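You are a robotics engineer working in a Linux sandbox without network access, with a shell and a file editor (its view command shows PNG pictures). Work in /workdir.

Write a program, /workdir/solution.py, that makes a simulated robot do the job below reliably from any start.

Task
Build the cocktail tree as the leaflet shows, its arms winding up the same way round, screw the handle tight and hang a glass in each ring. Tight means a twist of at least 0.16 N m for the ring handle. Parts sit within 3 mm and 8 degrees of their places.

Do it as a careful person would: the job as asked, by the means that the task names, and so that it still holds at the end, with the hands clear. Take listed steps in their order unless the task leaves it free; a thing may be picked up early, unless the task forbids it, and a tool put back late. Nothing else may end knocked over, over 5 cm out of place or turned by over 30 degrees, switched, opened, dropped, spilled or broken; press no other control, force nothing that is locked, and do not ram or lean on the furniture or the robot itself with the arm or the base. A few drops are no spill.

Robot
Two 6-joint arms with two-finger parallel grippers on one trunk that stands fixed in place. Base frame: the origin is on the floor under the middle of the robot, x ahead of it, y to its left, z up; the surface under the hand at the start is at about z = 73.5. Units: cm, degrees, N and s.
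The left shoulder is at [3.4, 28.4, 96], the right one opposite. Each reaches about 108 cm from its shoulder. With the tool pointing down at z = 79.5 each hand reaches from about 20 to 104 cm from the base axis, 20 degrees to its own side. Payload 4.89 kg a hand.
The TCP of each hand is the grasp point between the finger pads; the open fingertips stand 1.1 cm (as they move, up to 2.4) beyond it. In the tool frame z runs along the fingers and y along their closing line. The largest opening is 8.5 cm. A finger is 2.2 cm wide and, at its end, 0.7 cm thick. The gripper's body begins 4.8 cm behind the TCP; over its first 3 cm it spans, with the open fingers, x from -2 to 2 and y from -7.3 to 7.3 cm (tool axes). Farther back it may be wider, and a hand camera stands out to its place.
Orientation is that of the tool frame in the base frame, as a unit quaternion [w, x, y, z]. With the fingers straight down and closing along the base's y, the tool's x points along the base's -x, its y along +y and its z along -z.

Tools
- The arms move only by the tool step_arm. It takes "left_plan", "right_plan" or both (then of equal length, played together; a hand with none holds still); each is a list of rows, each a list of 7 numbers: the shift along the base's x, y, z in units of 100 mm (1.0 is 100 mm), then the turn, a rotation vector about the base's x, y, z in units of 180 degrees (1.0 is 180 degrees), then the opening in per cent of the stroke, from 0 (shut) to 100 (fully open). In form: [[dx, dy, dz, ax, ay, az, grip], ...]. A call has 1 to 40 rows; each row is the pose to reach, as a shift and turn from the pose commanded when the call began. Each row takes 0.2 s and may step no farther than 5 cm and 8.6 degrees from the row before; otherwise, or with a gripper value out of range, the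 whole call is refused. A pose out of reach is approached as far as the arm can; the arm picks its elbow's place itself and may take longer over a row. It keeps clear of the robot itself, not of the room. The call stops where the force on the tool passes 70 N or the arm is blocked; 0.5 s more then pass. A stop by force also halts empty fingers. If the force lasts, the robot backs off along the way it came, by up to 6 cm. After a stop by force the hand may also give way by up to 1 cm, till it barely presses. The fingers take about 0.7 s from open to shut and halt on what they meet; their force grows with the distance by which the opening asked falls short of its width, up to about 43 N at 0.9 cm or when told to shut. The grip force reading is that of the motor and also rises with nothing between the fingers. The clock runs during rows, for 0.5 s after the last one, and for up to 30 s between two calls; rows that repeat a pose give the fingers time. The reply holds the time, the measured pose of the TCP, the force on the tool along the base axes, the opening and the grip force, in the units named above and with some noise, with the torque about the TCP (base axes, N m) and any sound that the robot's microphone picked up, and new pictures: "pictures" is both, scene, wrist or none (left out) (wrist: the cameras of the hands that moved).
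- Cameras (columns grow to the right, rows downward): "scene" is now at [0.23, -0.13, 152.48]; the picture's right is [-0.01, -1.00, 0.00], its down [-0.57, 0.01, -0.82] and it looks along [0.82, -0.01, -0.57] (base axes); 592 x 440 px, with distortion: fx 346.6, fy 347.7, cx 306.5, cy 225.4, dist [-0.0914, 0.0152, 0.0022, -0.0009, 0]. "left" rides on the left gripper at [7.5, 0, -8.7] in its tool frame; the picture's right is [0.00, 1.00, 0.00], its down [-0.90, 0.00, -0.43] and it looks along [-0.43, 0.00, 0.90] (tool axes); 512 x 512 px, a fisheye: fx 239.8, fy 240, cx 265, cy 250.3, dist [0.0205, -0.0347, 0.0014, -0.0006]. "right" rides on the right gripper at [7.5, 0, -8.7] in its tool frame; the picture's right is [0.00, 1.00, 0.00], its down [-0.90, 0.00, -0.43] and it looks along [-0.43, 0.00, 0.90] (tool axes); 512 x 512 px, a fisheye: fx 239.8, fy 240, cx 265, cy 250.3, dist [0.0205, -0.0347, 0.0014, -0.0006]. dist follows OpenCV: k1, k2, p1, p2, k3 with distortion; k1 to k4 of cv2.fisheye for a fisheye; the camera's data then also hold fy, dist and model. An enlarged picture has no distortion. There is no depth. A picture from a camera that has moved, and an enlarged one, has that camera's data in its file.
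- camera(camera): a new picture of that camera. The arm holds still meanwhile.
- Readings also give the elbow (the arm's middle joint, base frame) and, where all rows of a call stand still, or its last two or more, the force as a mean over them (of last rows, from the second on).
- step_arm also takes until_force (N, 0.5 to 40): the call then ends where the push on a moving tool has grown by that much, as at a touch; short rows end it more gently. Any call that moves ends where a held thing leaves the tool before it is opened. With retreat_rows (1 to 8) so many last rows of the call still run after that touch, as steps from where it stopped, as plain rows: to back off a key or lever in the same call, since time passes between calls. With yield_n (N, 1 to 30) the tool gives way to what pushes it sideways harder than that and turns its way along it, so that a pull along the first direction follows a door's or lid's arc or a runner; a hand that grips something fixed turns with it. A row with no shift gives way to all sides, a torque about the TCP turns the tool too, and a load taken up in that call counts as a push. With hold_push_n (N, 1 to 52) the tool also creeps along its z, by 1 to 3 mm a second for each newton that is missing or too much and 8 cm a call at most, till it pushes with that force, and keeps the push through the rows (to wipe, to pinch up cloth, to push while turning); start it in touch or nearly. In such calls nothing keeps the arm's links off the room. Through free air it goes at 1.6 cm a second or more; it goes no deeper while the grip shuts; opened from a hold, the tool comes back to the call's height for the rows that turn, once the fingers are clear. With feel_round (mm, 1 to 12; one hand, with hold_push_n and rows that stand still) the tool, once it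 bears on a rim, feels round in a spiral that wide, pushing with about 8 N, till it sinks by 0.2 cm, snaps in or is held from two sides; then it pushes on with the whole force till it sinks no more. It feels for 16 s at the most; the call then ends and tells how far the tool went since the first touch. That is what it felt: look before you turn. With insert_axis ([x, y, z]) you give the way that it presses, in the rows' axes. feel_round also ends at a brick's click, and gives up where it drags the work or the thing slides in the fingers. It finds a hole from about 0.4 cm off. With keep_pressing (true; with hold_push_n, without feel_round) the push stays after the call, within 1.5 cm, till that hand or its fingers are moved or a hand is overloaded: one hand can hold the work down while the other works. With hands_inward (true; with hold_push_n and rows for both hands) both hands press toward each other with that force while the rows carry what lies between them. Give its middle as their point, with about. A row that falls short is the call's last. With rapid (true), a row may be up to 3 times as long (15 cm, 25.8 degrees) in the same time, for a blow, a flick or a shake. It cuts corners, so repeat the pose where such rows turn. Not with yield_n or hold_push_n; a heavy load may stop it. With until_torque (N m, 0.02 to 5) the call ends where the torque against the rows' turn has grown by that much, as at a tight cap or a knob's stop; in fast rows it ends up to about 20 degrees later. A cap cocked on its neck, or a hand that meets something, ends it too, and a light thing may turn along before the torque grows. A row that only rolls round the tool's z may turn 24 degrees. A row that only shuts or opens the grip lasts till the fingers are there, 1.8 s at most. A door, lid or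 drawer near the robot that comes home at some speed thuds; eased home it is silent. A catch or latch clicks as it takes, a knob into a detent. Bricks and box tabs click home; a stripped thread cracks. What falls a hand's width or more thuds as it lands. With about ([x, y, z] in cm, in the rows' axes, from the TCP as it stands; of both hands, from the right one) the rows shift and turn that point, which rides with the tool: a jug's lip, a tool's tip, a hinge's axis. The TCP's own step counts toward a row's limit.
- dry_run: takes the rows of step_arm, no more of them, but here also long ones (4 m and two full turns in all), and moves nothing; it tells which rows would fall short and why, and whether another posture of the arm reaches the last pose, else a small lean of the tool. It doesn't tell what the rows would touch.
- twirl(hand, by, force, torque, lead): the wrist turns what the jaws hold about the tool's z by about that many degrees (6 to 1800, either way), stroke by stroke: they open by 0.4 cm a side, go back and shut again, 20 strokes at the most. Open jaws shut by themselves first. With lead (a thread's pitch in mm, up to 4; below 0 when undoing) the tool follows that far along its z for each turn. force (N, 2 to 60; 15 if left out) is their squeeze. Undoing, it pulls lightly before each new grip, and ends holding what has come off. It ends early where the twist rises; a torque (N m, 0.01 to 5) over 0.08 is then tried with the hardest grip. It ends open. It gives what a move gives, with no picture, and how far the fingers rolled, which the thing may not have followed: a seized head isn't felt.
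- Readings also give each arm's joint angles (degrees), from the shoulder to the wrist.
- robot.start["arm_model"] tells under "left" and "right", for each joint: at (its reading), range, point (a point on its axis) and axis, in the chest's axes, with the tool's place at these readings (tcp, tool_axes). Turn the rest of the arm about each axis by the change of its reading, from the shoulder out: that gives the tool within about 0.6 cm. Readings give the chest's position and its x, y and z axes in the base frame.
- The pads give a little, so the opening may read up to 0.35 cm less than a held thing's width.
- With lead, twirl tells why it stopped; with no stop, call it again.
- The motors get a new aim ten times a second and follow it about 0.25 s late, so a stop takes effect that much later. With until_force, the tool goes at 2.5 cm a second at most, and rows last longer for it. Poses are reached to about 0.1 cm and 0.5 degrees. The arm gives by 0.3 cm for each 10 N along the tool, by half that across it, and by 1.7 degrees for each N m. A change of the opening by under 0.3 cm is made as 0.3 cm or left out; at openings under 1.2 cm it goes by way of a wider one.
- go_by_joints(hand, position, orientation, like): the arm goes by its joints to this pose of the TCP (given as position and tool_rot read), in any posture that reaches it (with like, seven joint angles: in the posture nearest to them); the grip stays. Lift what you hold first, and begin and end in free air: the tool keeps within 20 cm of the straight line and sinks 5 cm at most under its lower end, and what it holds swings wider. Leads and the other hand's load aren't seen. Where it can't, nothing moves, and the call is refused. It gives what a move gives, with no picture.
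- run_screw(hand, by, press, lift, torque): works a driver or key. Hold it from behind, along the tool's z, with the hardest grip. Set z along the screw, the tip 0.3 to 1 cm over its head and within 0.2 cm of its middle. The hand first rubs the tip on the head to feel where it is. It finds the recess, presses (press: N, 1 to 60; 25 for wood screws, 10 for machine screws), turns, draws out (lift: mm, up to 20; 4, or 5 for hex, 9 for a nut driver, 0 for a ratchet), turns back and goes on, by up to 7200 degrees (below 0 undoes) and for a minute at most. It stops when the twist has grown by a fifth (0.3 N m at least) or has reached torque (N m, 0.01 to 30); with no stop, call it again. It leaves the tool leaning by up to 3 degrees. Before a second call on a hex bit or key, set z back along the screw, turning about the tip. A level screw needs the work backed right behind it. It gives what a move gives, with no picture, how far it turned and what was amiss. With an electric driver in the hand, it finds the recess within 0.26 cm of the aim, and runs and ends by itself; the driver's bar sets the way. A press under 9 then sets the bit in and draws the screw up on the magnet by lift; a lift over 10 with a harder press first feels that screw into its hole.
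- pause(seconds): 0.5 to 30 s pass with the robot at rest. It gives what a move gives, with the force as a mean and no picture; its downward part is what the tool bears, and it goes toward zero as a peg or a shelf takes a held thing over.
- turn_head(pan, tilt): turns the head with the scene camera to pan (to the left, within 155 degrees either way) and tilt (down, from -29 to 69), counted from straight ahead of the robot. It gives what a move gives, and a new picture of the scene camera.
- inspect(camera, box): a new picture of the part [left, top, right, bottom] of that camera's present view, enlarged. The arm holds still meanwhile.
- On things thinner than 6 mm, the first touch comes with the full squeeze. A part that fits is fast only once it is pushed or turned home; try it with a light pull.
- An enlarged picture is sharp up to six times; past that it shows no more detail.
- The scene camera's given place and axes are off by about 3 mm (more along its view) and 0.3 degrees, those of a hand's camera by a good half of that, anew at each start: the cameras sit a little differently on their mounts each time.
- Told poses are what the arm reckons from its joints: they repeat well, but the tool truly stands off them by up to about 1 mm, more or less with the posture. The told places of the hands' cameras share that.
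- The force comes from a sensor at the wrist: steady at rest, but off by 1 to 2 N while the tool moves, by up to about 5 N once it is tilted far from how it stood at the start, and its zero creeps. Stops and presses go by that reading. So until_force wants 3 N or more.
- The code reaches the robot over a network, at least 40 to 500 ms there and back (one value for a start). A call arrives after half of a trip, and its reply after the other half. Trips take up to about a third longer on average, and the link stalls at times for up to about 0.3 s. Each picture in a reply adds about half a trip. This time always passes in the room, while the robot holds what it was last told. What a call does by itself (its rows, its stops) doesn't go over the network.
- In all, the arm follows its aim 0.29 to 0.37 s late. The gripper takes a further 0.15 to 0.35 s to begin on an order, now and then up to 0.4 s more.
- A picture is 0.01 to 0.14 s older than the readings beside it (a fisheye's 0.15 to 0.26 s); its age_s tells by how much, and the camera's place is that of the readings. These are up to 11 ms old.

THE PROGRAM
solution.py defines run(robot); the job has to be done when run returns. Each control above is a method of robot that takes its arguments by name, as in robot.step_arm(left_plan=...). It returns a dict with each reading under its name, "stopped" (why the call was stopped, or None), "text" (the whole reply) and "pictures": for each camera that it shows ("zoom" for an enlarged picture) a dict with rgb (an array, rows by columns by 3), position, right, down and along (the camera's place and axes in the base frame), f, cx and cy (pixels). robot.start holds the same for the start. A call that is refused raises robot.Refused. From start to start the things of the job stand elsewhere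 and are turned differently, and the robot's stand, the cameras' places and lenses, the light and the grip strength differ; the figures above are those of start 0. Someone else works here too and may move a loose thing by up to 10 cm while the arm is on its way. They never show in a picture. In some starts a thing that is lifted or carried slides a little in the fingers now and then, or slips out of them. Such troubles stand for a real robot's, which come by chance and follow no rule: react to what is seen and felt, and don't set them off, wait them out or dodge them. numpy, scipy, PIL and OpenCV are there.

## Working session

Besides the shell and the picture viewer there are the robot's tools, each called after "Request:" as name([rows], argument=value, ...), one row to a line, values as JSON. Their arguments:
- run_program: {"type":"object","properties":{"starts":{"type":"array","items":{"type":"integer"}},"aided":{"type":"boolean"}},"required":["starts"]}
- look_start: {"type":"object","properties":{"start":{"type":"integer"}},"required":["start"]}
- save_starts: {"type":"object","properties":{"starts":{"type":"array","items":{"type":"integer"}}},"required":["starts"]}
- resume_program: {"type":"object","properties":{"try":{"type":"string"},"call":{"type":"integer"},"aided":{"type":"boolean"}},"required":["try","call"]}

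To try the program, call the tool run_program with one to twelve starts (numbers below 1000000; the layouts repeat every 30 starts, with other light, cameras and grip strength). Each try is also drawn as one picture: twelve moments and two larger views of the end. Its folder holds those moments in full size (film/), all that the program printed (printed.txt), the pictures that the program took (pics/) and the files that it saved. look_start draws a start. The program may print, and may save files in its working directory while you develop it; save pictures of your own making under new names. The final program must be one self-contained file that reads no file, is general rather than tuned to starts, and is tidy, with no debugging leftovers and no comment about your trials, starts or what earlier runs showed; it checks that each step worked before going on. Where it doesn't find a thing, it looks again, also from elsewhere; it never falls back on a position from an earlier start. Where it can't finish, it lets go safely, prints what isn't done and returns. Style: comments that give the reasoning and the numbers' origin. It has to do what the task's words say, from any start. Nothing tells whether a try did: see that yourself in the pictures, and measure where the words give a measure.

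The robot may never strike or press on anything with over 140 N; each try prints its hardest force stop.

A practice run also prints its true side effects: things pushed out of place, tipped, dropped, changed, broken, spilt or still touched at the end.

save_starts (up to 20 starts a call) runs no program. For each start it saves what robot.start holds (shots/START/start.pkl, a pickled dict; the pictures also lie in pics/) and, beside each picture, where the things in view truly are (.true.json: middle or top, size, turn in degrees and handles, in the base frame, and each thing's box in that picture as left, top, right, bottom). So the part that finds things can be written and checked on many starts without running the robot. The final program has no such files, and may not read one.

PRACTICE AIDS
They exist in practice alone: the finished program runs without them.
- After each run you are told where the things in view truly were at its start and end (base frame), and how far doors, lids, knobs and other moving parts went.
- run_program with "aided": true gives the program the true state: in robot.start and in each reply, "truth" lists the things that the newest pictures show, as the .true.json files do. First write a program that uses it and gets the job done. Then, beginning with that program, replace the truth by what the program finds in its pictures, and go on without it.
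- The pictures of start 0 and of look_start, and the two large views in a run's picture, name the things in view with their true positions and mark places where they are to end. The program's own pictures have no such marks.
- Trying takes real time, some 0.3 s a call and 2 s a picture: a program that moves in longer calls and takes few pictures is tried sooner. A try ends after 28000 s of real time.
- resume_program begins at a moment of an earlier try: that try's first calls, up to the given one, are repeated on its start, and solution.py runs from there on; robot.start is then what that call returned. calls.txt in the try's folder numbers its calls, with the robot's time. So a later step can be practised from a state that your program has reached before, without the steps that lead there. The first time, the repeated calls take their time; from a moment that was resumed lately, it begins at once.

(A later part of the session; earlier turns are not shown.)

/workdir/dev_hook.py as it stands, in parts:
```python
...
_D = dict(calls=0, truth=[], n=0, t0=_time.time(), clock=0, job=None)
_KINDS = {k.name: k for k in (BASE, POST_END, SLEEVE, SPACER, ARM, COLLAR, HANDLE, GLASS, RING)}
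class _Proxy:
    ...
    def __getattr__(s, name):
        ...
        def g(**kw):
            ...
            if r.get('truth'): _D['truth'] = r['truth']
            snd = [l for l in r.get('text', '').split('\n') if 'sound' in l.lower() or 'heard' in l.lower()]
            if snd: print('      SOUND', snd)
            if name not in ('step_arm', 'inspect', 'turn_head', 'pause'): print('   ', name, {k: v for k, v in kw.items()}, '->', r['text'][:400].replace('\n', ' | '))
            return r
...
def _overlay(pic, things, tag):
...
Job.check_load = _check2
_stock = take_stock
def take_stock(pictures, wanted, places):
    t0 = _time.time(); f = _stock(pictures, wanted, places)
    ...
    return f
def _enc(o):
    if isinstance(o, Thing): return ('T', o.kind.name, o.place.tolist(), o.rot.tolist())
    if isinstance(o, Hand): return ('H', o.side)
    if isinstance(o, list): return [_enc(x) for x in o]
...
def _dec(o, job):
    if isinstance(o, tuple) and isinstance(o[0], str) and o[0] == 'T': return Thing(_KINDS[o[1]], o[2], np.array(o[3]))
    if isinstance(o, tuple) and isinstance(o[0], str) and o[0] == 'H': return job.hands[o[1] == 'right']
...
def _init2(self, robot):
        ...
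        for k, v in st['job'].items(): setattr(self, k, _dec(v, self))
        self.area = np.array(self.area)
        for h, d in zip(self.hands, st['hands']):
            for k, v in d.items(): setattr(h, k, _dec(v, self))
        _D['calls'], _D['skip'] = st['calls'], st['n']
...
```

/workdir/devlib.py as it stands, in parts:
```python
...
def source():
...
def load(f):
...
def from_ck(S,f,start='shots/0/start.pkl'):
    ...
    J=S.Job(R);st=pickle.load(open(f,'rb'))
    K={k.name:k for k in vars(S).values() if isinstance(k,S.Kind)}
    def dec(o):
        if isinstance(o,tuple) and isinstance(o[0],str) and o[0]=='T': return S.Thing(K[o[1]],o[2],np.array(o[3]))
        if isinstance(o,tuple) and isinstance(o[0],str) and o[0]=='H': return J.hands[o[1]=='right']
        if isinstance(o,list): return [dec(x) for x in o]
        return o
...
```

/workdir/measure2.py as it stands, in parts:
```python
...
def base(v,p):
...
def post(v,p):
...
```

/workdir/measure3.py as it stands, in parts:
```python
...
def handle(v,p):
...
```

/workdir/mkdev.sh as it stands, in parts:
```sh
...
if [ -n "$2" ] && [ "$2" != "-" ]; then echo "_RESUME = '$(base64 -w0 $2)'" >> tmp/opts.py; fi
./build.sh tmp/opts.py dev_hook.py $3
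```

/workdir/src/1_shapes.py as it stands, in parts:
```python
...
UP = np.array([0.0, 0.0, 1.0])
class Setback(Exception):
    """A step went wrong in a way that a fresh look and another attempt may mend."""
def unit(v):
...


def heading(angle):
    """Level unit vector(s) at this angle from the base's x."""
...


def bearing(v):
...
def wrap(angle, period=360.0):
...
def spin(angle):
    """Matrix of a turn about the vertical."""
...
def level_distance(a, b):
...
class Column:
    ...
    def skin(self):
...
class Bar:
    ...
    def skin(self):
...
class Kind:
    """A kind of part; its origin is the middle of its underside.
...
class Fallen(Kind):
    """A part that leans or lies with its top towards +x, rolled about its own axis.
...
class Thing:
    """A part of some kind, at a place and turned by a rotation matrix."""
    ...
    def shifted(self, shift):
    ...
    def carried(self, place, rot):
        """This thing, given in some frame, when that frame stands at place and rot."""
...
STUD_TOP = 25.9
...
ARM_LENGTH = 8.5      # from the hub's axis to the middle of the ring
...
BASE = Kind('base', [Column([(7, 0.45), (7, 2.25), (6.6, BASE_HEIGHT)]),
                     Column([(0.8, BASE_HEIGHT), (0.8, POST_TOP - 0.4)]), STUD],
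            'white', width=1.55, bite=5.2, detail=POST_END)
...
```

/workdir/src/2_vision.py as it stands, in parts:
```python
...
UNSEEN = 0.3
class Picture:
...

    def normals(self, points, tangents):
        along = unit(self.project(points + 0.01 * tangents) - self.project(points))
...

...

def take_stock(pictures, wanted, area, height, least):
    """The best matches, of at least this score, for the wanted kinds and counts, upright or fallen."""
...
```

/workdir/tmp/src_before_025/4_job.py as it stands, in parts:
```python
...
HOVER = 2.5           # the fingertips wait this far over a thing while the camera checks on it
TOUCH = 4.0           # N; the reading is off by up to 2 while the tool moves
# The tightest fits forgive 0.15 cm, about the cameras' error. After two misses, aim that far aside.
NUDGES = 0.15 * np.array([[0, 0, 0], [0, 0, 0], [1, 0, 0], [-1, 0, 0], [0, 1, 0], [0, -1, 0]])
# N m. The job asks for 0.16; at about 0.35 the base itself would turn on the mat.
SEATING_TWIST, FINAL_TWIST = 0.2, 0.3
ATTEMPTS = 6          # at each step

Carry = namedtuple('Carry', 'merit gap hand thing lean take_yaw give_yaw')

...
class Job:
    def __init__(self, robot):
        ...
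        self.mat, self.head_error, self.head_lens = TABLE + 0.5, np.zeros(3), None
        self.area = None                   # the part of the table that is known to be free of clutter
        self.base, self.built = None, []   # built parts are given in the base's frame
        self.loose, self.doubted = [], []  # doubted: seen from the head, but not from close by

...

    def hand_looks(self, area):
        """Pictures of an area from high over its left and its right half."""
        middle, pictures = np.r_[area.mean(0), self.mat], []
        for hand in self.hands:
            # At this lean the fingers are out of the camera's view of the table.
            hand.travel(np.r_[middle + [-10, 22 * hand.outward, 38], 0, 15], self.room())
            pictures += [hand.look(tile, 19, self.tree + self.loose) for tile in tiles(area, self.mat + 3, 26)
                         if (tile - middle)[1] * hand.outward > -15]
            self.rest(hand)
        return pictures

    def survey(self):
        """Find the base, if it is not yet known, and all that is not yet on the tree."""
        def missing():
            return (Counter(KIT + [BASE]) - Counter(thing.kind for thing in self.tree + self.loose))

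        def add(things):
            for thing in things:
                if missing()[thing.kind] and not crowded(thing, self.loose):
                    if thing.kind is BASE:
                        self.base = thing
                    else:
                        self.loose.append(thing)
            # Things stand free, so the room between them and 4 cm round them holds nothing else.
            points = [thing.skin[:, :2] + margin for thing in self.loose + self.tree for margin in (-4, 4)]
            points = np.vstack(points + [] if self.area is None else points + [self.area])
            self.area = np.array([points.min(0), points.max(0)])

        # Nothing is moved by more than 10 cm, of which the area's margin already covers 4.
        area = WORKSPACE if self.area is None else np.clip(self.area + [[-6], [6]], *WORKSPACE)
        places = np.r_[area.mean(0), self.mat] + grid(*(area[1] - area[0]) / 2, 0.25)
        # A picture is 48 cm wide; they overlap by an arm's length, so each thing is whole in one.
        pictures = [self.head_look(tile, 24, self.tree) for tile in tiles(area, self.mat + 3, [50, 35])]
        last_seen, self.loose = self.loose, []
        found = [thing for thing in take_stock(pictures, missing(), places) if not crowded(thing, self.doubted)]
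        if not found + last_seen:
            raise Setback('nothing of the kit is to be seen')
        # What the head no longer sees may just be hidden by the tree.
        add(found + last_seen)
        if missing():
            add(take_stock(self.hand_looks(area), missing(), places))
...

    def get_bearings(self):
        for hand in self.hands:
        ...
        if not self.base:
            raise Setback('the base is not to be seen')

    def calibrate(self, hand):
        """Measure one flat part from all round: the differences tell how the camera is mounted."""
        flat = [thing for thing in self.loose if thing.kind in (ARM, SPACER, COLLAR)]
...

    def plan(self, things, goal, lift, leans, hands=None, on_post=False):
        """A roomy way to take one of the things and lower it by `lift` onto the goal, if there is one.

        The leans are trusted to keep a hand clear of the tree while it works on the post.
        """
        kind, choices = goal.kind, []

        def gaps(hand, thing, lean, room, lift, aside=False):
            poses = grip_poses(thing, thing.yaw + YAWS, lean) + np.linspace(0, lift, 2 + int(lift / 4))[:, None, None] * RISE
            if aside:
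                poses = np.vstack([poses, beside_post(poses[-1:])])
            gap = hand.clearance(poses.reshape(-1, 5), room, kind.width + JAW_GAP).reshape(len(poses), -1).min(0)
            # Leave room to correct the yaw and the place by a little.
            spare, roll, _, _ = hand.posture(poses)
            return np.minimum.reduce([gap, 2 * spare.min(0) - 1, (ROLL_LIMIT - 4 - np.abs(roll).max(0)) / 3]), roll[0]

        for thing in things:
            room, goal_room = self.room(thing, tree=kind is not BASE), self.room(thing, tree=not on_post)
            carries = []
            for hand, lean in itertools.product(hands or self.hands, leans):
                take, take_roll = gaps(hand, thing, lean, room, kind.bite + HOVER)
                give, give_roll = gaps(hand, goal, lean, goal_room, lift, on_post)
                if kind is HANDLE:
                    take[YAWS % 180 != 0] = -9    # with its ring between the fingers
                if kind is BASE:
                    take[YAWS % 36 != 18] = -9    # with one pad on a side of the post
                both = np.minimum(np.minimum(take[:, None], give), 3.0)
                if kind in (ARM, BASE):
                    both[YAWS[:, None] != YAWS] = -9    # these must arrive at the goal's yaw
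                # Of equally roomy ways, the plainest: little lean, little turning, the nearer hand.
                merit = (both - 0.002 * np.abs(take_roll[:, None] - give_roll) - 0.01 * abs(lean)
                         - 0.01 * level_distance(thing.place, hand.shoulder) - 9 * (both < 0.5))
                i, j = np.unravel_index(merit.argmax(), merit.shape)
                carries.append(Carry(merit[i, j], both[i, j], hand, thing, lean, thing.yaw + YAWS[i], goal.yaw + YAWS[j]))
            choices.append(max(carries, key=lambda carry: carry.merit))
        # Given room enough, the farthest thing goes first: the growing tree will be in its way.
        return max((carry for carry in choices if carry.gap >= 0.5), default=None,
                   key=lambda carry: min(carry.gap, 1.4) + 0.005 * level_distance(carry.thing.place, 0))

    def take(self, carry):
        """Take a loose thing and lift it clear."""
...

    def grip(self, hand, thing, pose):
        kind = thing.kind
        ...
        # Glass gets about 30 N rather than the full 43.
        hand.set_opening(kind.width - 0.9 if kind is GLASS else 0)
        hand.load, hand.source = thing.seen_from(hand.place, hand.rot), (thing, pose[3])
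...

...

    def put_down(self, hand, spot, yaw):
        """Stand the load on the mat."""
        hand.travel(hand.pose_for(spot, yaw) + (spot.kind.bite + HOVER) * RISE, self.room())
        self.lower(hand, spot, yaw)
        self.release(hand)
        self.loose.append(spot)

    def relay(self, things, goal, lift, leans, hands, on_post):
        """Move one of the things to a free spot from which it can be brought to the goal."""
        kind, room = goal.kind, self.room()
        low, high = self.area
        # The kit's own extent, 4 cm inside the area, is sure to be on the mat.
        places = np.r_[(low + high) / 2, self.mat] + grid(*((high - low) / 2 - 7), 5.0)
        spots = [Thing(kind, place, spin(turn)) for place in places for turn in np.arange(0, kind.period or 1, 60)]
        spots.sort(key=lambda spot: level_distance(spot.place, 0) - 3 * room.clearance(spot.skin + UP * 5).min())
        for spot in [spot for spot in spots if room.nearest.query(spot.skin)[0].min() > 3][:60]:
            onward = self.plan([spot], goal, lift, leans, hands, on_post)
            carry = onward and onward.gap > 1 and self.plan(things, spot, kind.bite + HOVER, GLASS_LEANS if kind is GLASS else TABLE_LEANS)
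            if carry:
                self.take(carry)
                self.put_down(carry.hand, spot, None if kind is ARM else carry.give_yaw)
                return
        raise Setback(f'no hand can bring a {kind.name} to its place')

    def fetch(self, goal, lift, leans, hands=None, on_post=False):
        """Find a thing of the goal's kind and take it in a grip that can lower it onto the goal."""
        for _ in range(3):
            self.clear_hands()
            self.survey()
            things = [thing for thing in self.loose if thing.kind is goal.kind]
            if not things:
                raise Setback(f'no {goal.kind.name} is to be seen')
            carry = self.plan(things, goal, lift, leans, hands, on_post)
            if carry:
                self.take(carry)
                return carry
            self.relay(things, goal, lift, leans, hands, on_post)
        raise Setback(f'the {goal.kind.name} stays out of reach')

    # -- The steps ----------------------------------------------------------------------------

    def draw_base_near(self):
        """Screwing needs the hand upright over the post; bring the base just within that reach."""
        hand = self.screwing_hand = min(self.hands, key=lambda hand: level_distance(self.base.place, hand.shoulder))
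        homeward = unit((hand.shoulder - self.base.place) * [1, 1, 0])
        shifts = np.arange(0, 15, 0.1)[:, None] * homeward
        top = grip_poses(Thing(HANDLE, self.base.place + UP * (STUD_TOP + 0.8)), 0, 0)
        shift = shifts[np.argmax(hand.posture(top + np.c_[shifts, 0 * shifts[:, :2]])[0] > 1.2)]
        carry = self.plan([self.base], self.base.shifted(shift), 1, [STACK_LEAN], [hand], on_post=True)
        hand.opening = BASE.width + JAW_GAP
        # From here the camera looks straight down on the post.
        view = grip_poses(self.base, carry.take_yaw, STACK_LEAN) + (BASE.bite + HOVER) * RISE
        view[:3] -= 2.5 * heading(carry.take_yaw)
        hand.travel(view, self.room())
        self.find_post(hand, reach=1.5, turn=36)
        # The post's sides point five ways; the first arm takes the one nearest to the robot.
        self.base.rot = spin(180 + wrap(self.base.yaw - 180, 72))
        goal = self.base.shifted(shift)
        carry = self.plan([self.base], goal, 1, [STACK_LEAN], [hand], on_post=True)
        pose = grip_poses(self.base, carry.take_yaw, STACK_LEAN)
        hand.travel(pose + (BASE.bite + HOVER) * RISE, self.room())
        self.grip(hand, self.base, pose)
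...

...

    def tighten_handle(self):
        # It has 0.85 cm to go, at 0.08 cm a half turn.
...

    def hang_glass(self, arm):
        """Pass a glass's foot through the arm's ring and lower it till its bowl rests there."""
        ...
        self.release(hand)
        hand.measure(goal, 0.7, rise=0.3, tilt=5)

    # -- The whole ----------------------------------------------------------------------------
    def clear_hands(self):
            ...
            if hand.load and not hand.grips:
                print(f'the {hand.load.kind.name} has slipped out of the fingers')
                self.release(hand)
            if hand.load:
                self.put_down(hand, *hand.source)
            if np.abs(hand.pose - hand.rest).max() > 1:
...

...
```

```bash
cd /workdir && python3 - <<'EOF'
p='src/4_job.py'; s=open(p).read()
def rep(a,b):
    global s
    assert s.count(a)==1,(s.count(a),a)
    s=s.replace(a,b)
def between(a,b,new):
    global s
    i=s.index(a); j=s.index(b,i)
    s=s[:i]+new+s[j:]

rep('''# N m. The job asks for 0.16; at about 0.35 the base itself would turn on the mat.
SEATING_TWIST, FINAL_TWIST = 0.2, 0.3
''','''# N m. The job asks for 0.16; the rest is room for the reading's noise and the thread's friction.
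SEATING_TWIST, FINAL_TWIST = 0.2, 0.27
# Scores in wide pictures. Things score over 0.54, print and wood grain up to 0.5.
NEW_FIND, OLD_FIND = 0.52, 0.46
''')
rep("'merit gap hand thing lean take_yaw give_yaw'","'merit gap hand thing goal lean take_yaw give_yaw'")
rep('''        self.area = None                   # the part of the table that is known to be free of clutter
''','''        self.area = None                   # the part of the table that is known to be free of clutter
        self.spots = None                  # places on the mat where things may be put down
''')
between('    def hand_looks(','    def get_bearings(','''    def hand_looks(self, area):
        """Pictures of an area from high over its left and its right half."""
        middle, pictures = np.r_[area.mean(0), self.mat], []
        for hand in self.hands:
            # At this lean the fingers are out of the camera's view of the table.
            hand.travel(np.r_[middle + [-10, 22 * hand.outward, 38], 0, 15], self.room())
            pictures += [hand.look(tile, 19) for tile in tiles(area, self.mat + 3, 26)
                         if (tile - middle)[1] * hand.outward > -15]
            self.rest(hand)
        return pictures

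    def missing(self):
        return Counter(KIT + [BASE]) - Counter(thing.kind.standing for thing in self.tree + self.loose)

    def note(self, things):
        """Take note of those things that are still missing."""
        for thing in things:
            if not self.missing()[thing.kind.standing] or crowded(thing, self.loose):
                continue
            if thing.kind is BASE:
                self.base = thing
            else:
                self.loose.append(thing)
            # Things stand free, so the room between them and 4 cm round them holds nothing else.
            # Round a fallen thing the hand needs 7, and it comes from above.
            margin = 7 if isinstance(thing.kind, Fallen) else 4
            points = np.vstack([thing.skin[:, :2] - margin, thing.skin[:, :2] + margin,
                                *([] if self.area is None else self.area)])
            self.area = np.array([points.min(0), points.max(0)])

    def survey(self):
        """Find the base, if it is not yet known, and all that is not yet on the tree."""
        def seek(pictures, area):
            for picture in pictures:
                picture.others = self.tree + self.loose
            return take_stock(pictures, self.missing(), area, self.mat, NEW_FIND)

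        def seen_again(thing):
            # The head camera is off by up to 0.8 cm at the mat's ends.
            return settle(min(pictures, key=lambda picture: picture.off_centre(thing.middle)), thing, 0.9)

        near = WORKSPACE if self.area is None else self.area
        # Nothing is moved by more than 10 cm, of which the area's margin already covers 4.
        wide = np.clip(near + [[-6], [6]], *WORKSPACE)
        # A picture is 48 cm wide; they overlap by an arm's length, so each thing is whole in one.
        pictures = [self.head_look(tile, 24, self.tree) for tile in tiles(wide, self.mat + 3, [50, 35])]
        last_seen, self.loose = [(thing, seen_again(thing)) for thing in self.loose], []
        self.note(seen for _, seen in last_seen if seen.score > OLD_FIND)
        self.note(thing for thing in seek(pictures, near) if not crowded(thing, self.doubted))
        # What the tree hides is taken to be where it was.
        self.note(thing for thing, seen in last_seen if seen.score > 0.9 * UNSEEN)
        if self.area is None:
            raise Setback('nothing of the kit is to be seen')
        if self.missing():
            self.note(seek(self.hand_looks(wide), wide))
        if self.missing():
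            print('not seen:', ', '.join(kind.name for kind in self.missing().elements()))

''')
rep('''            raise Setback('the base is not to be seen')
''','''            raise Setback('the base is not to be seen')
        # The kit's own extent, 4 cm inside the area, is sure to be on the mat.
        self.spots = tiles(self.area + [[5], [-5]], 0, 5)
''')
between('    def plan(','    def grip(','''    def plan(self, things, goal, lift, leans, hands=None, on_post=False):
        """A roomy way to take one of the things and lower it by `lift` onto the goal, if there is one.

        The leans are trusted to keep a hand clear of the tree while it works on the post. To right
        a fallen thing, the hand swings from its lean to the opposite one.
        """
        def gaps(hand, thing, lean, room, lift, aside=False):
            rises = np.linspace(0, lift, 2 + int(lift / 4))[:, None, None] * RISE
            poses = grip_poses(thing, thing.yaw + YAWS, lean) + rises
            if aside:
                poses = np.vstack([poses, beside_post(poses[-1:])])
            gap = hand.clearance(poses.reshape(-1, 5), room, thing.kind.width + JAW_GAP).reshape(len(poses), -1).min(0)
            # Leave room to correct the yaw and the place by a little.
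            spare, roll, _, _ = hand.posture(poses)
            return np.minimum.reduce([gap, 2 * spare.min(0) - 1, (ROLL_LIMIT - 4 - np.abs(roll).max(0)) / 3]), roll[0]

        def carries(thing):
            kind, righting = thing.kind, thing.kind is not goal.kind
            room, goal_room = self.room(thing, tree=kind is not BASE), self.room(thing, tree=not on_post)
            for hand, lean in itertools.product(hands or self.hands, leans):
                take, take_roll = gaps(hand, thing, lean, room, kind.bite + HOVER)
                if kind is HANDLE or isinstance(kind, Fallen):
                    take[YAWS % 180 != 0] = -9             # with its ring or its length between the fingers
                if righting:
                    take[YAWS != 180 * (lean > 0)] = -9    # from the side of its top
                if kind is BASE:
                    take[YAWS % 36 != 18] = -9             # with one pad on a side of the post
                if take.max() < LEAST_GAP:
                    continue
                give, give_roll = gaps(hand, goal, -lean if righting else lean, goal_room, lift, on_post)
                both = np.minimum(np.minimum(take[:, None], give), 3.0)
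                if kind is BASE or goal.kind.period == 360:
                    both[YAWS[:, None] != YAWS] = -9       # these must arrive at the goal's yaw
                # Of equally roomy ways, the plainest: little lean, little turning, the nearer hand.
                merit = (both - 0.002 * np.abs(take_roll[:, None] - give_roll) - 0.01 * abs(lean)
                         - 0.01 * level_distance(thing.place, hand.shoulder) - 9 * (both < LEAST_GAP))
                i, j = np.unravel_index(merit.argmax(), merit.shape)
                if both[i, j] >= LEAST_GAP:
                    yield Carry(merit[i, j], both[i, j], hand, thing, goal, lean, thing.yaw + YAWS[i], goal.yaw + YAWS[j])

        best = [max(carries(thing), key=lambda carry: carry.merit, default=None) for thing in things]
        # Given room enough, the farthest thing goes first: the growing tree will be in its way.
        return max(filter(None, best), default=None,
                   key=lambda carry: min(carry.gap, 1.4) + 0.005 * level_distance(carry.thing.place, 0))

    def confirm(self, hand, thing):
        """The thing under the hand, measured closely. If it is not as thought, note what is there."""
        kind, fallen = thing.kind, isinstance(thing.kind, Fallen)
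        # A fallen thing may lie across the mat's edge.
        seen, _ = hand.measure(thing, 1.2, rise=0.6 * fallen, tilt=4.0 * fallen)
        agrees = seen.score > 0.5
        if agrees and kind is ARM:
            # Its hole looks the same after a fifth of a turn; a wider picture shows which way it points.
            pointing = search(hand.look(seen.place, ARM_LENGTH + 3, [hand]), seen, 0.1, 0.2, np.arange(0, 360, 72))
            agrees, seen = abs(wrap(pointing.yaw - seen.yaw)) < 1, Thing(ARM, seen.place, pointing.rot, seen.score)
        if agrees:
            return seen
        if kind.standing.hold:
            seen = find_upset(hand.look(thing.middle, kind.size + 3, [hand]), thing)
        self.loose.remove(thing)
        if seen.score > 0.5:
            self.loose.append(seen)
        else:
            self.doubted.append(thing)
        raise Setback(f'the {kind.name} is not as it was')

    def take(self, carry):
        """Take a loose thing and lift it clear."""
        hand, thing, kind = carry.hand, carry.thing, carry.thing.kind
        hover = (kind.bite + HOVER) * RISE
        hand.opening = kind.width + JAW_GAP
        hand.travel(grip_poses(thing, carry.take_yaw, carry.lean) + hover, self.room())
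        seen = self.confirm(hand, thing)
        pose = grip_poses(seen, carry.take_yaw + wrap(seen.yaw - thing.yaw), carry.lean)
        self.grip(hand, seen, pose)
        self.loose.remove(thing)
        hand.go(pose + hover, pace=SLOW)
        if not hand.grips:
            raise Setback(f'the {kind.name} did not come along')

''')
rep("kind.width - 0.9 if kind is GLASS else 0","kind.width - 0.9 if kind.standing is GLASS else 0")
rep("TOUCH = 4.0 ","LEAST_GAP = 0.5       # between a hand at work and anything else\nTOUCH = 4.0 ")
between('    def put_down(','    # -- The steps','''    def put_down(self, hand, spot, yaw):
        """Set the load on the mat."""
        hand.travel(hand.pose_for(spot, yaw) + (spot.kind.bite + HOVER) * RISE, self.room())
        self.lower(hand, spot, yaw)
        self.loose.append(Thing(spot.kind, spot.place, spin(hand.held.yaw)))
        self.release(hand)

    def free_spots(self, kind, thing):
        """Roomy spots for a kind, away from the tree's arms; first those nearest to the thing."""
        room, places = self.room(thing), self.spots + UP * self.mat
        places = places[level_distance(places, self.base.place) > ARM_LENGTH + 8]
        spots = (Thing(kind, place, spin(turn)) for place in places[level_distance(places, thing.place).argsort()]
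                 for turn in np.arange(0, kind.period or 1, 60))
        return [spot for spot in spots if room.nearest.query(spot.skin)[0].min() > 3.5]

    def relay(self, thing, onward):
        """Move a thing to a spot from which `onward` plans a roomy way. Tells whether there is one."""
        kind = thing.kind
        for spot in self.free_spots(kind, thing):
            carry = self.plan([thing], spot, kind.bite + HOVER, GLASS_LEANS if kind is GLASS else TABLE_LEANS)
            way = carry and onward(spot)
            if way and way.gap > 1:
                self.take(carry)
                self.put_down(carry.hand, spot, None if kind.period == 360 else carry.give_yaw)
                return True
        return False

    def stand_up(self, fallen):
        """Right a fallen thing, or else lay it where that can be done. Tells whether there is a way."""
        inside = fallen.kind.inside

        def righting(thing):
            carries = (self.plan([thing], spot, spot.kind.bite + HOVER, (-inside.tilt / 2, inside.tilt / 2))
                       for spot in self.free_spots(inside.kind, thing)[:4])
            return next(filter(None, carries), None)

        carry = righting(fallen)
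        if not carry:
            return self.relay(fallen, righting)
        self.take(carry)
        hand = carry.hand
        hand.load, hand.source = inside.carried(hand.load.place, hand.load.rot), (carry.goal, carry.give_yaw)
        self.put_down(hand, *hand.source)
        return True

    def fetch(self, goal, lift, leans, hands=None, on_post=False):
        """Find a thing of the goal's kind and take it in a grip that can lower it onto the goal."""
        for _ in range(5):
            self.clear_hands()
            self.survey()
            if any(self.stand_up(thing) for thing in self.loose if isinstance(thing.kind, Fallen)):
                continue
            things = [thing for thing in self.loose if thing.kind is goal.kind]
            carry = self.plan(things, goal, lift, leans, hands, on_post)
            if carry:
                self.take(carry)
                return carry
            if not any(self.relay(thing, lambda spot: self.plan([spot], goal, lift, leans, hands, on_post))
                       for thing in things):
                break
        raise Setback(f'there is no {goal.kind.name} that a hand can bring to its place')

''')
between('    def draw_base_near(','        hand.opening = BASE.width','''    def draw_base_near(self):
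        """Screwing needs the hand upright over the post; bring the base just within that reach."""
        hand = self.screwing_hand = min(self.hands, key=lambda hand: level_distance(self.base.place, hand.shoulder))
        homeward = unit((hand.shoulder - self.base.place) * [1, 1, 0])
        shifts = np.arange(0, 15, 0.1)[:, None] * homeward
        top = grip_poses(Thing(HANDLE, self.base.place + UP * (STUD_TOP + 0.8)), 0, 0)
        # With 2.3 cm of reach to spare there, the hands also get to the far rings.
        shift = shifts[np.argmax(hand.posture(top + np.c_[shifts, 0 * shifts[:, :2]])[0] > 2.3)]

        def carry_to(goal):
            carry = self.plan([self.base], goal, 1, [STACK_LEAN], [hand], on_post=True)
            if not carry:
                raise Setback('the hand cannot get at the post')
            return carry

        carry = carry_to(self.base.shifted(shift))
''')
rep('''        # The post's sides point five ways; the first arm takes the one nearest to the robot.
        self.base.rot = spin(180 + wrap(self.base.yaw - 180, 72))
        goal = self.base.shifted(shift)
        carry = self.plan([self.base], goal, 1, [STACK_LEAN], [hand], on_post=True)
        pose = grip_poses(self.base, carry.take_yaw, STACK_LEAN)
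''','''        # The first arm takes the post's side that is nearest to the robot. Turned square to the robot
        # (by 25 degrees at most), it leaves the two far rings well to the left and right of the post.
        askew = wrap(self.base.yaw - 180, 72)
        self.base.rot = spin(180 + askew)
        goal = Thing(BASE, self.base.place + shift, spin(180 + askew - np.clip(askew, -25, 25)))
        pose = grip_poses(self.base, carry_to(goal).take_yaw, STACK_LEAN)
''')
between('    def tighten_handle(','    def hang_glass(','''    def steady_base(self, hand):
        """Press the shut fingers on the marble, so that the tree cannot turn with the handle."""
        marble, room = Kind('marble', BASE.solids[:1]), self.room()
        # From under the rings, 5 cm from the post: well inside the base's foot, so it cannot tip.
        poses = np.array([grip_poses(Thing(marble, self.base.place + 5 * heading(yaw)), yaw, lean)
                          for yaw in YAWS for lean in (-42, STACK_LEAN)])
        merit = (np.minimum(hand.clearance(poses + 2 * RISE, room, 0), 1.5)
                 - 0.005 * np.abs(wrap(poses[:, 3] - bearing(hand.shoulder - self.base.place))))
        pose = poses[merit.argmax()]
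        hand.set_opening(0)
        hand.travel(pose + 2 * RISE, room)
        free = hand.reading('wrist_force')[2]
        hand.move(pose - 0.5 * RISE, pace=SLOW, until_force=TOUCH)
        hand.go(hand.pose - 0.35 * RISE)    # the arm gives way to that with about 15 N
        if hand.reading('wrist_force')[2] < free + 5:
            raise Setback('the fingers do not bear on the base')

    def tighten_handle(self):
        helper, = set(self.hands) - {self.screwing_hand}
        try:
            self.steady_base(helper)
            # It has 0.85 cm to go, at 0.08 cm a half turn. A slow stroke confirms that it has seated.
            if not any(self.turn_handle(180, 6, SEATING_TWIST) and self.turn_handle(60, 2, FINAL_TWIST)
                       for _ in range(16)):
                raise Setback('the handle does not come tight')
        finally:
            helper.go(helper.pose + 2.5 * RISE)
        self.screwing_hand.take_measured_pose()
        self.clear_hands()
        self.find_tree(reach=2)

''')
rep('''        hand.measure(goal, 0.7, rise=0.3, tilt=5)
''','''        if hand.measure(goal, 0.7, rise=0.3, tilt=5)[0].score < 0.25:
            self.built.pop()
            raise Setback('the glass does not hang in its ring')
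''')
rep('''                print(f'the {hand.load.kind.name} has slipped out of the fingers')
                self.release(hand)
''','''                print(f'the {hand.load.kind.name} has slipped out of the fingers')
                self.loose.append(hand.source[0])    # the best guess until the next look
                self.release(hand)
''')
open(p,'w').write(s)

p='src/2_vision.py'; s=open(p).read()
rep('''    def normals(self''','''    def off_centre(self, point):
        return np.linalg.norm(self.project(point) - self.limit / 2)

    def normals(self''')
open(p,'w').write(s)

p='dev_hook.py'; s=open(p).read()
between('def take_stock(','def _enc(','''_survey = Job.survey
def _survey2(self):
    t0 = _time.time(); old = list(self.loose); _survey(self)
    same = [t for t in self.loose if any(o.kind is t.kind and level_distance(o.place, t.place) < 1 for o in old)]
    print('  c%d STOCK %.1fs kept %d (min %.2f) new:' % (_D['calls'], _time.time() - t0, len(same), min([t.score for t in same] + [1])), ' '.join('%s%s(%.1f,%.1f,%.0f|%.2f)' % ('F' * isinstance(t.kind, Fallen), t.kind.name.split()[-1][:3], *t.place[:2], t.yaw, t.score) for t in self.loose if t not in same))
Job.survey = _survey2
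_upset = find_upset
def find_upset(picture, thing):
    t = _upset(picture, thing)
    print('  c%d UPSET %s %s dir %.0f tilt %.1f w %.2f score %.2f' % (_D['calls'], t.kind.name, t.place, t.yaw, getattr(t.kind, 'inside', t).tilt, t.kind.width, t.score))
    _overlay(picture, [t], 'c%d upset %.2f' % (_D['calls'], t.score))
    return t
_take = Job.take
def _take2(self, c):
    print('      TAKE %s %s %s -> %s %s lean %.0f yaw %.0f->%.0f gap %.1f' % (c.hand.side, c.thing.kind.name, c.thing.place, c.goal.kind.name, c.goal.place, c.lean, c.take_yaw, c.give_yaw, c.gap))
    _take(self, c)
Job.take = _take2
''')
rep("_stock = take_stock\n","")
rep('''    if isinstance(o, Thing): return ('T', o.kind.name, o.place.tolist(), o.rot.tolist())
''','''    if isinstance(o, Thing) and isinstance(o.kind, Fallen):
        r = Rotation.from_matrix(o.kind.inside.rot).as_euler('zyz', degrees=True)
        return ('T', (o.kind.standing.name, r[1], r[0]), o.place.tolist(), o.rot.tolist())
    if isinstance(o, Thing): return ('T', o.kind.name, o.place.tolist(), o.rot.tolist())
''')
rep("return Thing(_KINDS[o[1]], o[2], np.array(o[3]))","return Thing(_KINDS[o[1]] if isinstance(o[1], str) else Fallen(_KINDS[o[1][0]], *o[1][1:]), o[2], np.array(o[3]))")
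rep('''        self.area = np.array(self.area)
''','''        self.area = np.array(self.area)
        if self.spots is None: self.spots = tiles(np.array([[68., -30], [93, 46]]), 0, 5)
''')
rep("""            snd = [l for l in r.get('text', '').split('\\n') if 'sound' in l.lower() or 'heard' in l.lower()]
""","""            snd = [l[:120] for l in r.get('text', '').split('\\n') if any(w in l.lower() for w in ('sound', 'heard', 'thud', 'crack', 'click', 'microphone'))]
""")
open(p,'w').write(s)

p='devlib.py'; s=open(p).read()
rep("if isinstance(k,S.Kind)}","if isinstance(k,S.Kind)};K['ring handle']=S.HANDLE")
rep("return S.Thing(K[o[1]],o[2],np.array(o[3]))","return S.Thing(K[o[1]] if isinstance(o[1],str) else S.Fallen(K[o[1][0]],*o[1][1:]),o[2],np.array(o[3]))")
rep("    return J\n","    J.area=np.array(J.area)\n    if J.spots is None: J.spots=S.tiles(np.array([[68.,-30],[93,46]]),0,5)\n    return J\n")
open(p,'w').write(s)
EOF
cat > tmp/s3.py <<'EOF'
# replay the head surveys of old runs offline
import sys,time; sys.path.insert(0,'/workdir');sys.path.insert(0,'/workdir/tmp')
from devlib import *
from s2 import heads,S
np.set_printoptions(precision=1,suppress=True,linewidth=200)
def desc(ts): return ' '.join('%s%s(%.1f,%.1f,%.0f|%.2f)'%('F'*isinstance(t.kind,S.Fallen),t.kind.name.split()[-1][:3],*t.place[:2],t.yaw,t.score) for t in ts)
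for run,ck,i in eval(sys.argv[1]):
    fs=heads(run)
    if ck: J=from_ck(S,f'runs/{run}/ck_{ck}.pkl')
    else:
        import pickle
        class R: start=pickle.load(open('shots/0/start.pkl','rb'))
        J=S.Job(R)
    it=iter(fs[i:])
    J.head_look=lambda p,r,o=(): S.Picture(load(next(it)),J.head_error,o)
    def hl(area): print('   (hand looks for',dict((k.name,v) for k,v in J.missing().items()),')'); return []
    J.hand_looks=hl
    t0=time.time();J.survey();print(run,ck,fs[i][-8:],'%.1fs'%(time.time()-t0),desc(J.loose+J.tree[:1]))
EOF
python3 tmp/s3.py "[('023_start31',0,0),('023_start32',0,0),('023_start33',0,0),('023_start34',0,0),('023_start31','135',16),('023_start31','153',19),('023_start32','135',16),('023_start32','152',19)]"
```

```text
023_start31 0 005_zoom 8.1s sle(90.7,-4.5,0|0.71) arm(88.1,37.5,89|0.64) arm(79.1,37.5,90|0.63) arm(91.1,22.5,89|0.61) arm(82.1,22.5,86|0.60) arm(73.1,22.5,90|0.60) han(70.1,43.5,91|0.67) col(90.6,-11.1,0|0.73) spa(83.1,-10.5,0|0.67) spa(83.1,-4.0,0|0.66) spa(76.1,-10.5,0|0.66) spa(76.1,-4.0,0|0.65) gla(72.7,-23.0,-0|0.63) gla(81.7,-18.6,0|0.59) gla(81.8,-28.6,0|0.59) gla(91.3,-18.1,0|0.59) gla(91.1,-28.1,-0|0.58) bas(87.7,9.0,0|0.59)
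023_start32 0 005_zoom 7.5s sle(91.5,-4.9,0|0.71) arm(89.0,37.7,90|0.65) arm(79.9,37.7,90|0.64) arm(92.0,22.5,89|0.61) arm(82.8,22.5,90|0.61) arm(73.7,22.5,90|0.60) han(70.7,43.7,91|0.68) col(91.3,-11.5,0|0.73) spa(83.8,-4.4,0|0.68) spa(83.7,-11.0,-0|0.68) spa(76.6,-11.0,-0|0.67) spa(76.7,-4.4,0|0.67) gla(73.2,-23.6,-0|0.63) gla(82.3,-19.1,0|0.61) gla(82.3,-29.3,0|0.61) gla(92.1,-18.6,0|0.60) gla(91.9,-28.7,-0|0.59) bas(88.3,8.8,0|0.60)
023_start33 0 005_zoom 7.9s sle(90.6,-4.2,-0|0.73) arm(88.0,37.8,90|0.65) arm(79.0,37.8,90|0.64) arm(91.0,22.8,90|0.62) arm(82.0,22.8,90|0.62) arm(73.0,22.7,90|0.61) han(70.0,43.7,90|0.68) col(90.6,-10.7,0|0.73) spa(83.1,-10.2,-0|0.69) spa(83.1,-3.7,-0|0.69) spa(76.1,-10.3,-0|0.68) spa(76.1,-3.8,-0|0.68) gla(72.7,-22.8,0|0.62) gla(81.7,-18.3,-0|0.61) gla(91.2,-17.7,-0|0.61) gla(91.2,-27.7,-0|0.60) gla(81.7,-28.3,0|0.58) bas(87.6,9.3,0|0.60)
023_start34 0 005_zoom 7.7s sle(91.6,-4.6,-0|0.71) arm(88.5,37.8,90|0.65) arm(79.4,37.8,90|0.64) arm(91.7,22.8,90|0.62) arm(82.6,22.7,90|0.61) arm(73.4,22.7,90|0.60) han(70.2,43.8,91|0.67) col(91.5,-11.2,-0|0.74) spa(83.8,-4.2,0|0.67) spa(83.9,-10.7,-0|0.67) spa(76.7,-4.2,0|0.67) spa(76.8,-10.8,0|0.66) gla(92.3,-18.4,0|0.61) gla(73.5,-23.5,0|0.61) gla(82.6,-18.9,0|0.59) gla(92.4,-28.5,0|0.59) gla(82.7,-29.1,0|0.59) bas(88.2,9.1,0|0.59)
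023_start31 135 166_zoom 0.6s arm(90.9,22.6,89|0.61) arm(78.9,37.6,90|0.61) arm(72.9,22.6,90|0.60) han(69.9,43.6,90|0.65) col(90.4,-10.9,-0|0.72) spa(82.9,-10.4,-0|0.67) spa(82.9,-3.9,-0|0.65) spa(75.9,-10.4,-0|0.67) gla(72.4,-23.0,0|0.59) gla(81.5,-18.5,0|0.58) gla(91.0,-18.0,0|0.57) gla(90.9,-28.0,0|0.57) gla(81.5,-28.5,0|0.54) bas(84.8,10.2,-162|0.00)
023_start31 153 187_zoom 7.9s arm(90.9,22.6,89|0.61) arm(78.9,37.6,90|0.61) arm(72.9,22.6,90|0.60) han(69.9,43.6,91|0.64) col(90.4,-10.9,-0|0.72) spa(82.9,-10.4,-0|0.67) spa(82.9,-3.9,-0|0.65) gla(81.5,-18.5,0|0.58) gla(90.9,-28.0,-0|0.57) gla(91.0,-18.0,0|0.58) gla(81.5,-28.5,0|0.57) Fgla(68.6,-28.4,32|0.54) bas(84.8,10.3,-162|0.00)
023_start32 135 167_zoom 2.6s arm(78.8,38.2,90|0.62) arm(72.7,23.1,90|0.60) han(69.7,44.3,91|0.67) col(90.3,-10.9,0|0.73) spa(75.6,-3.8,0|0.66) spa(75.6,-10.4,-0|0.69) spa(82.7,-10.4,-0|0.69) gla(72.2,-23.0,-0|0.59) gla(81.3,-18.6,0|0.59) gla(81.3,-28.7,0|0.58) gla(91.0,-18.1,0|0.57) gla(90.9,-28.2,0|0.58) arm(91.0,23.1,89|0.62) bas(84.7,10.4,-162|0.00)
023_start32 152 187_zoom 2.5s arm(78.8,38.3,90|0.62) arm(72.7,23.1,90|0.60) han(69.7,44.3,91|0.67) col(90.3,-10.9,-0|0.71) spa(75.6,-3.8,0|0.66) spa(75.6,-10.4,-0|0.68) gla(81.3,-18.6,0|0.59) gla(72.2,-23.0,-0|0.60) gla(81.3,-28.7,0|0.58) gla(90.9,-28.2,0|0.57) gla(91.0,-18.1,0|0.57) arm(91.0,23.1,89|0.62) bas(84.6,10.4,-162|0.00)
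```

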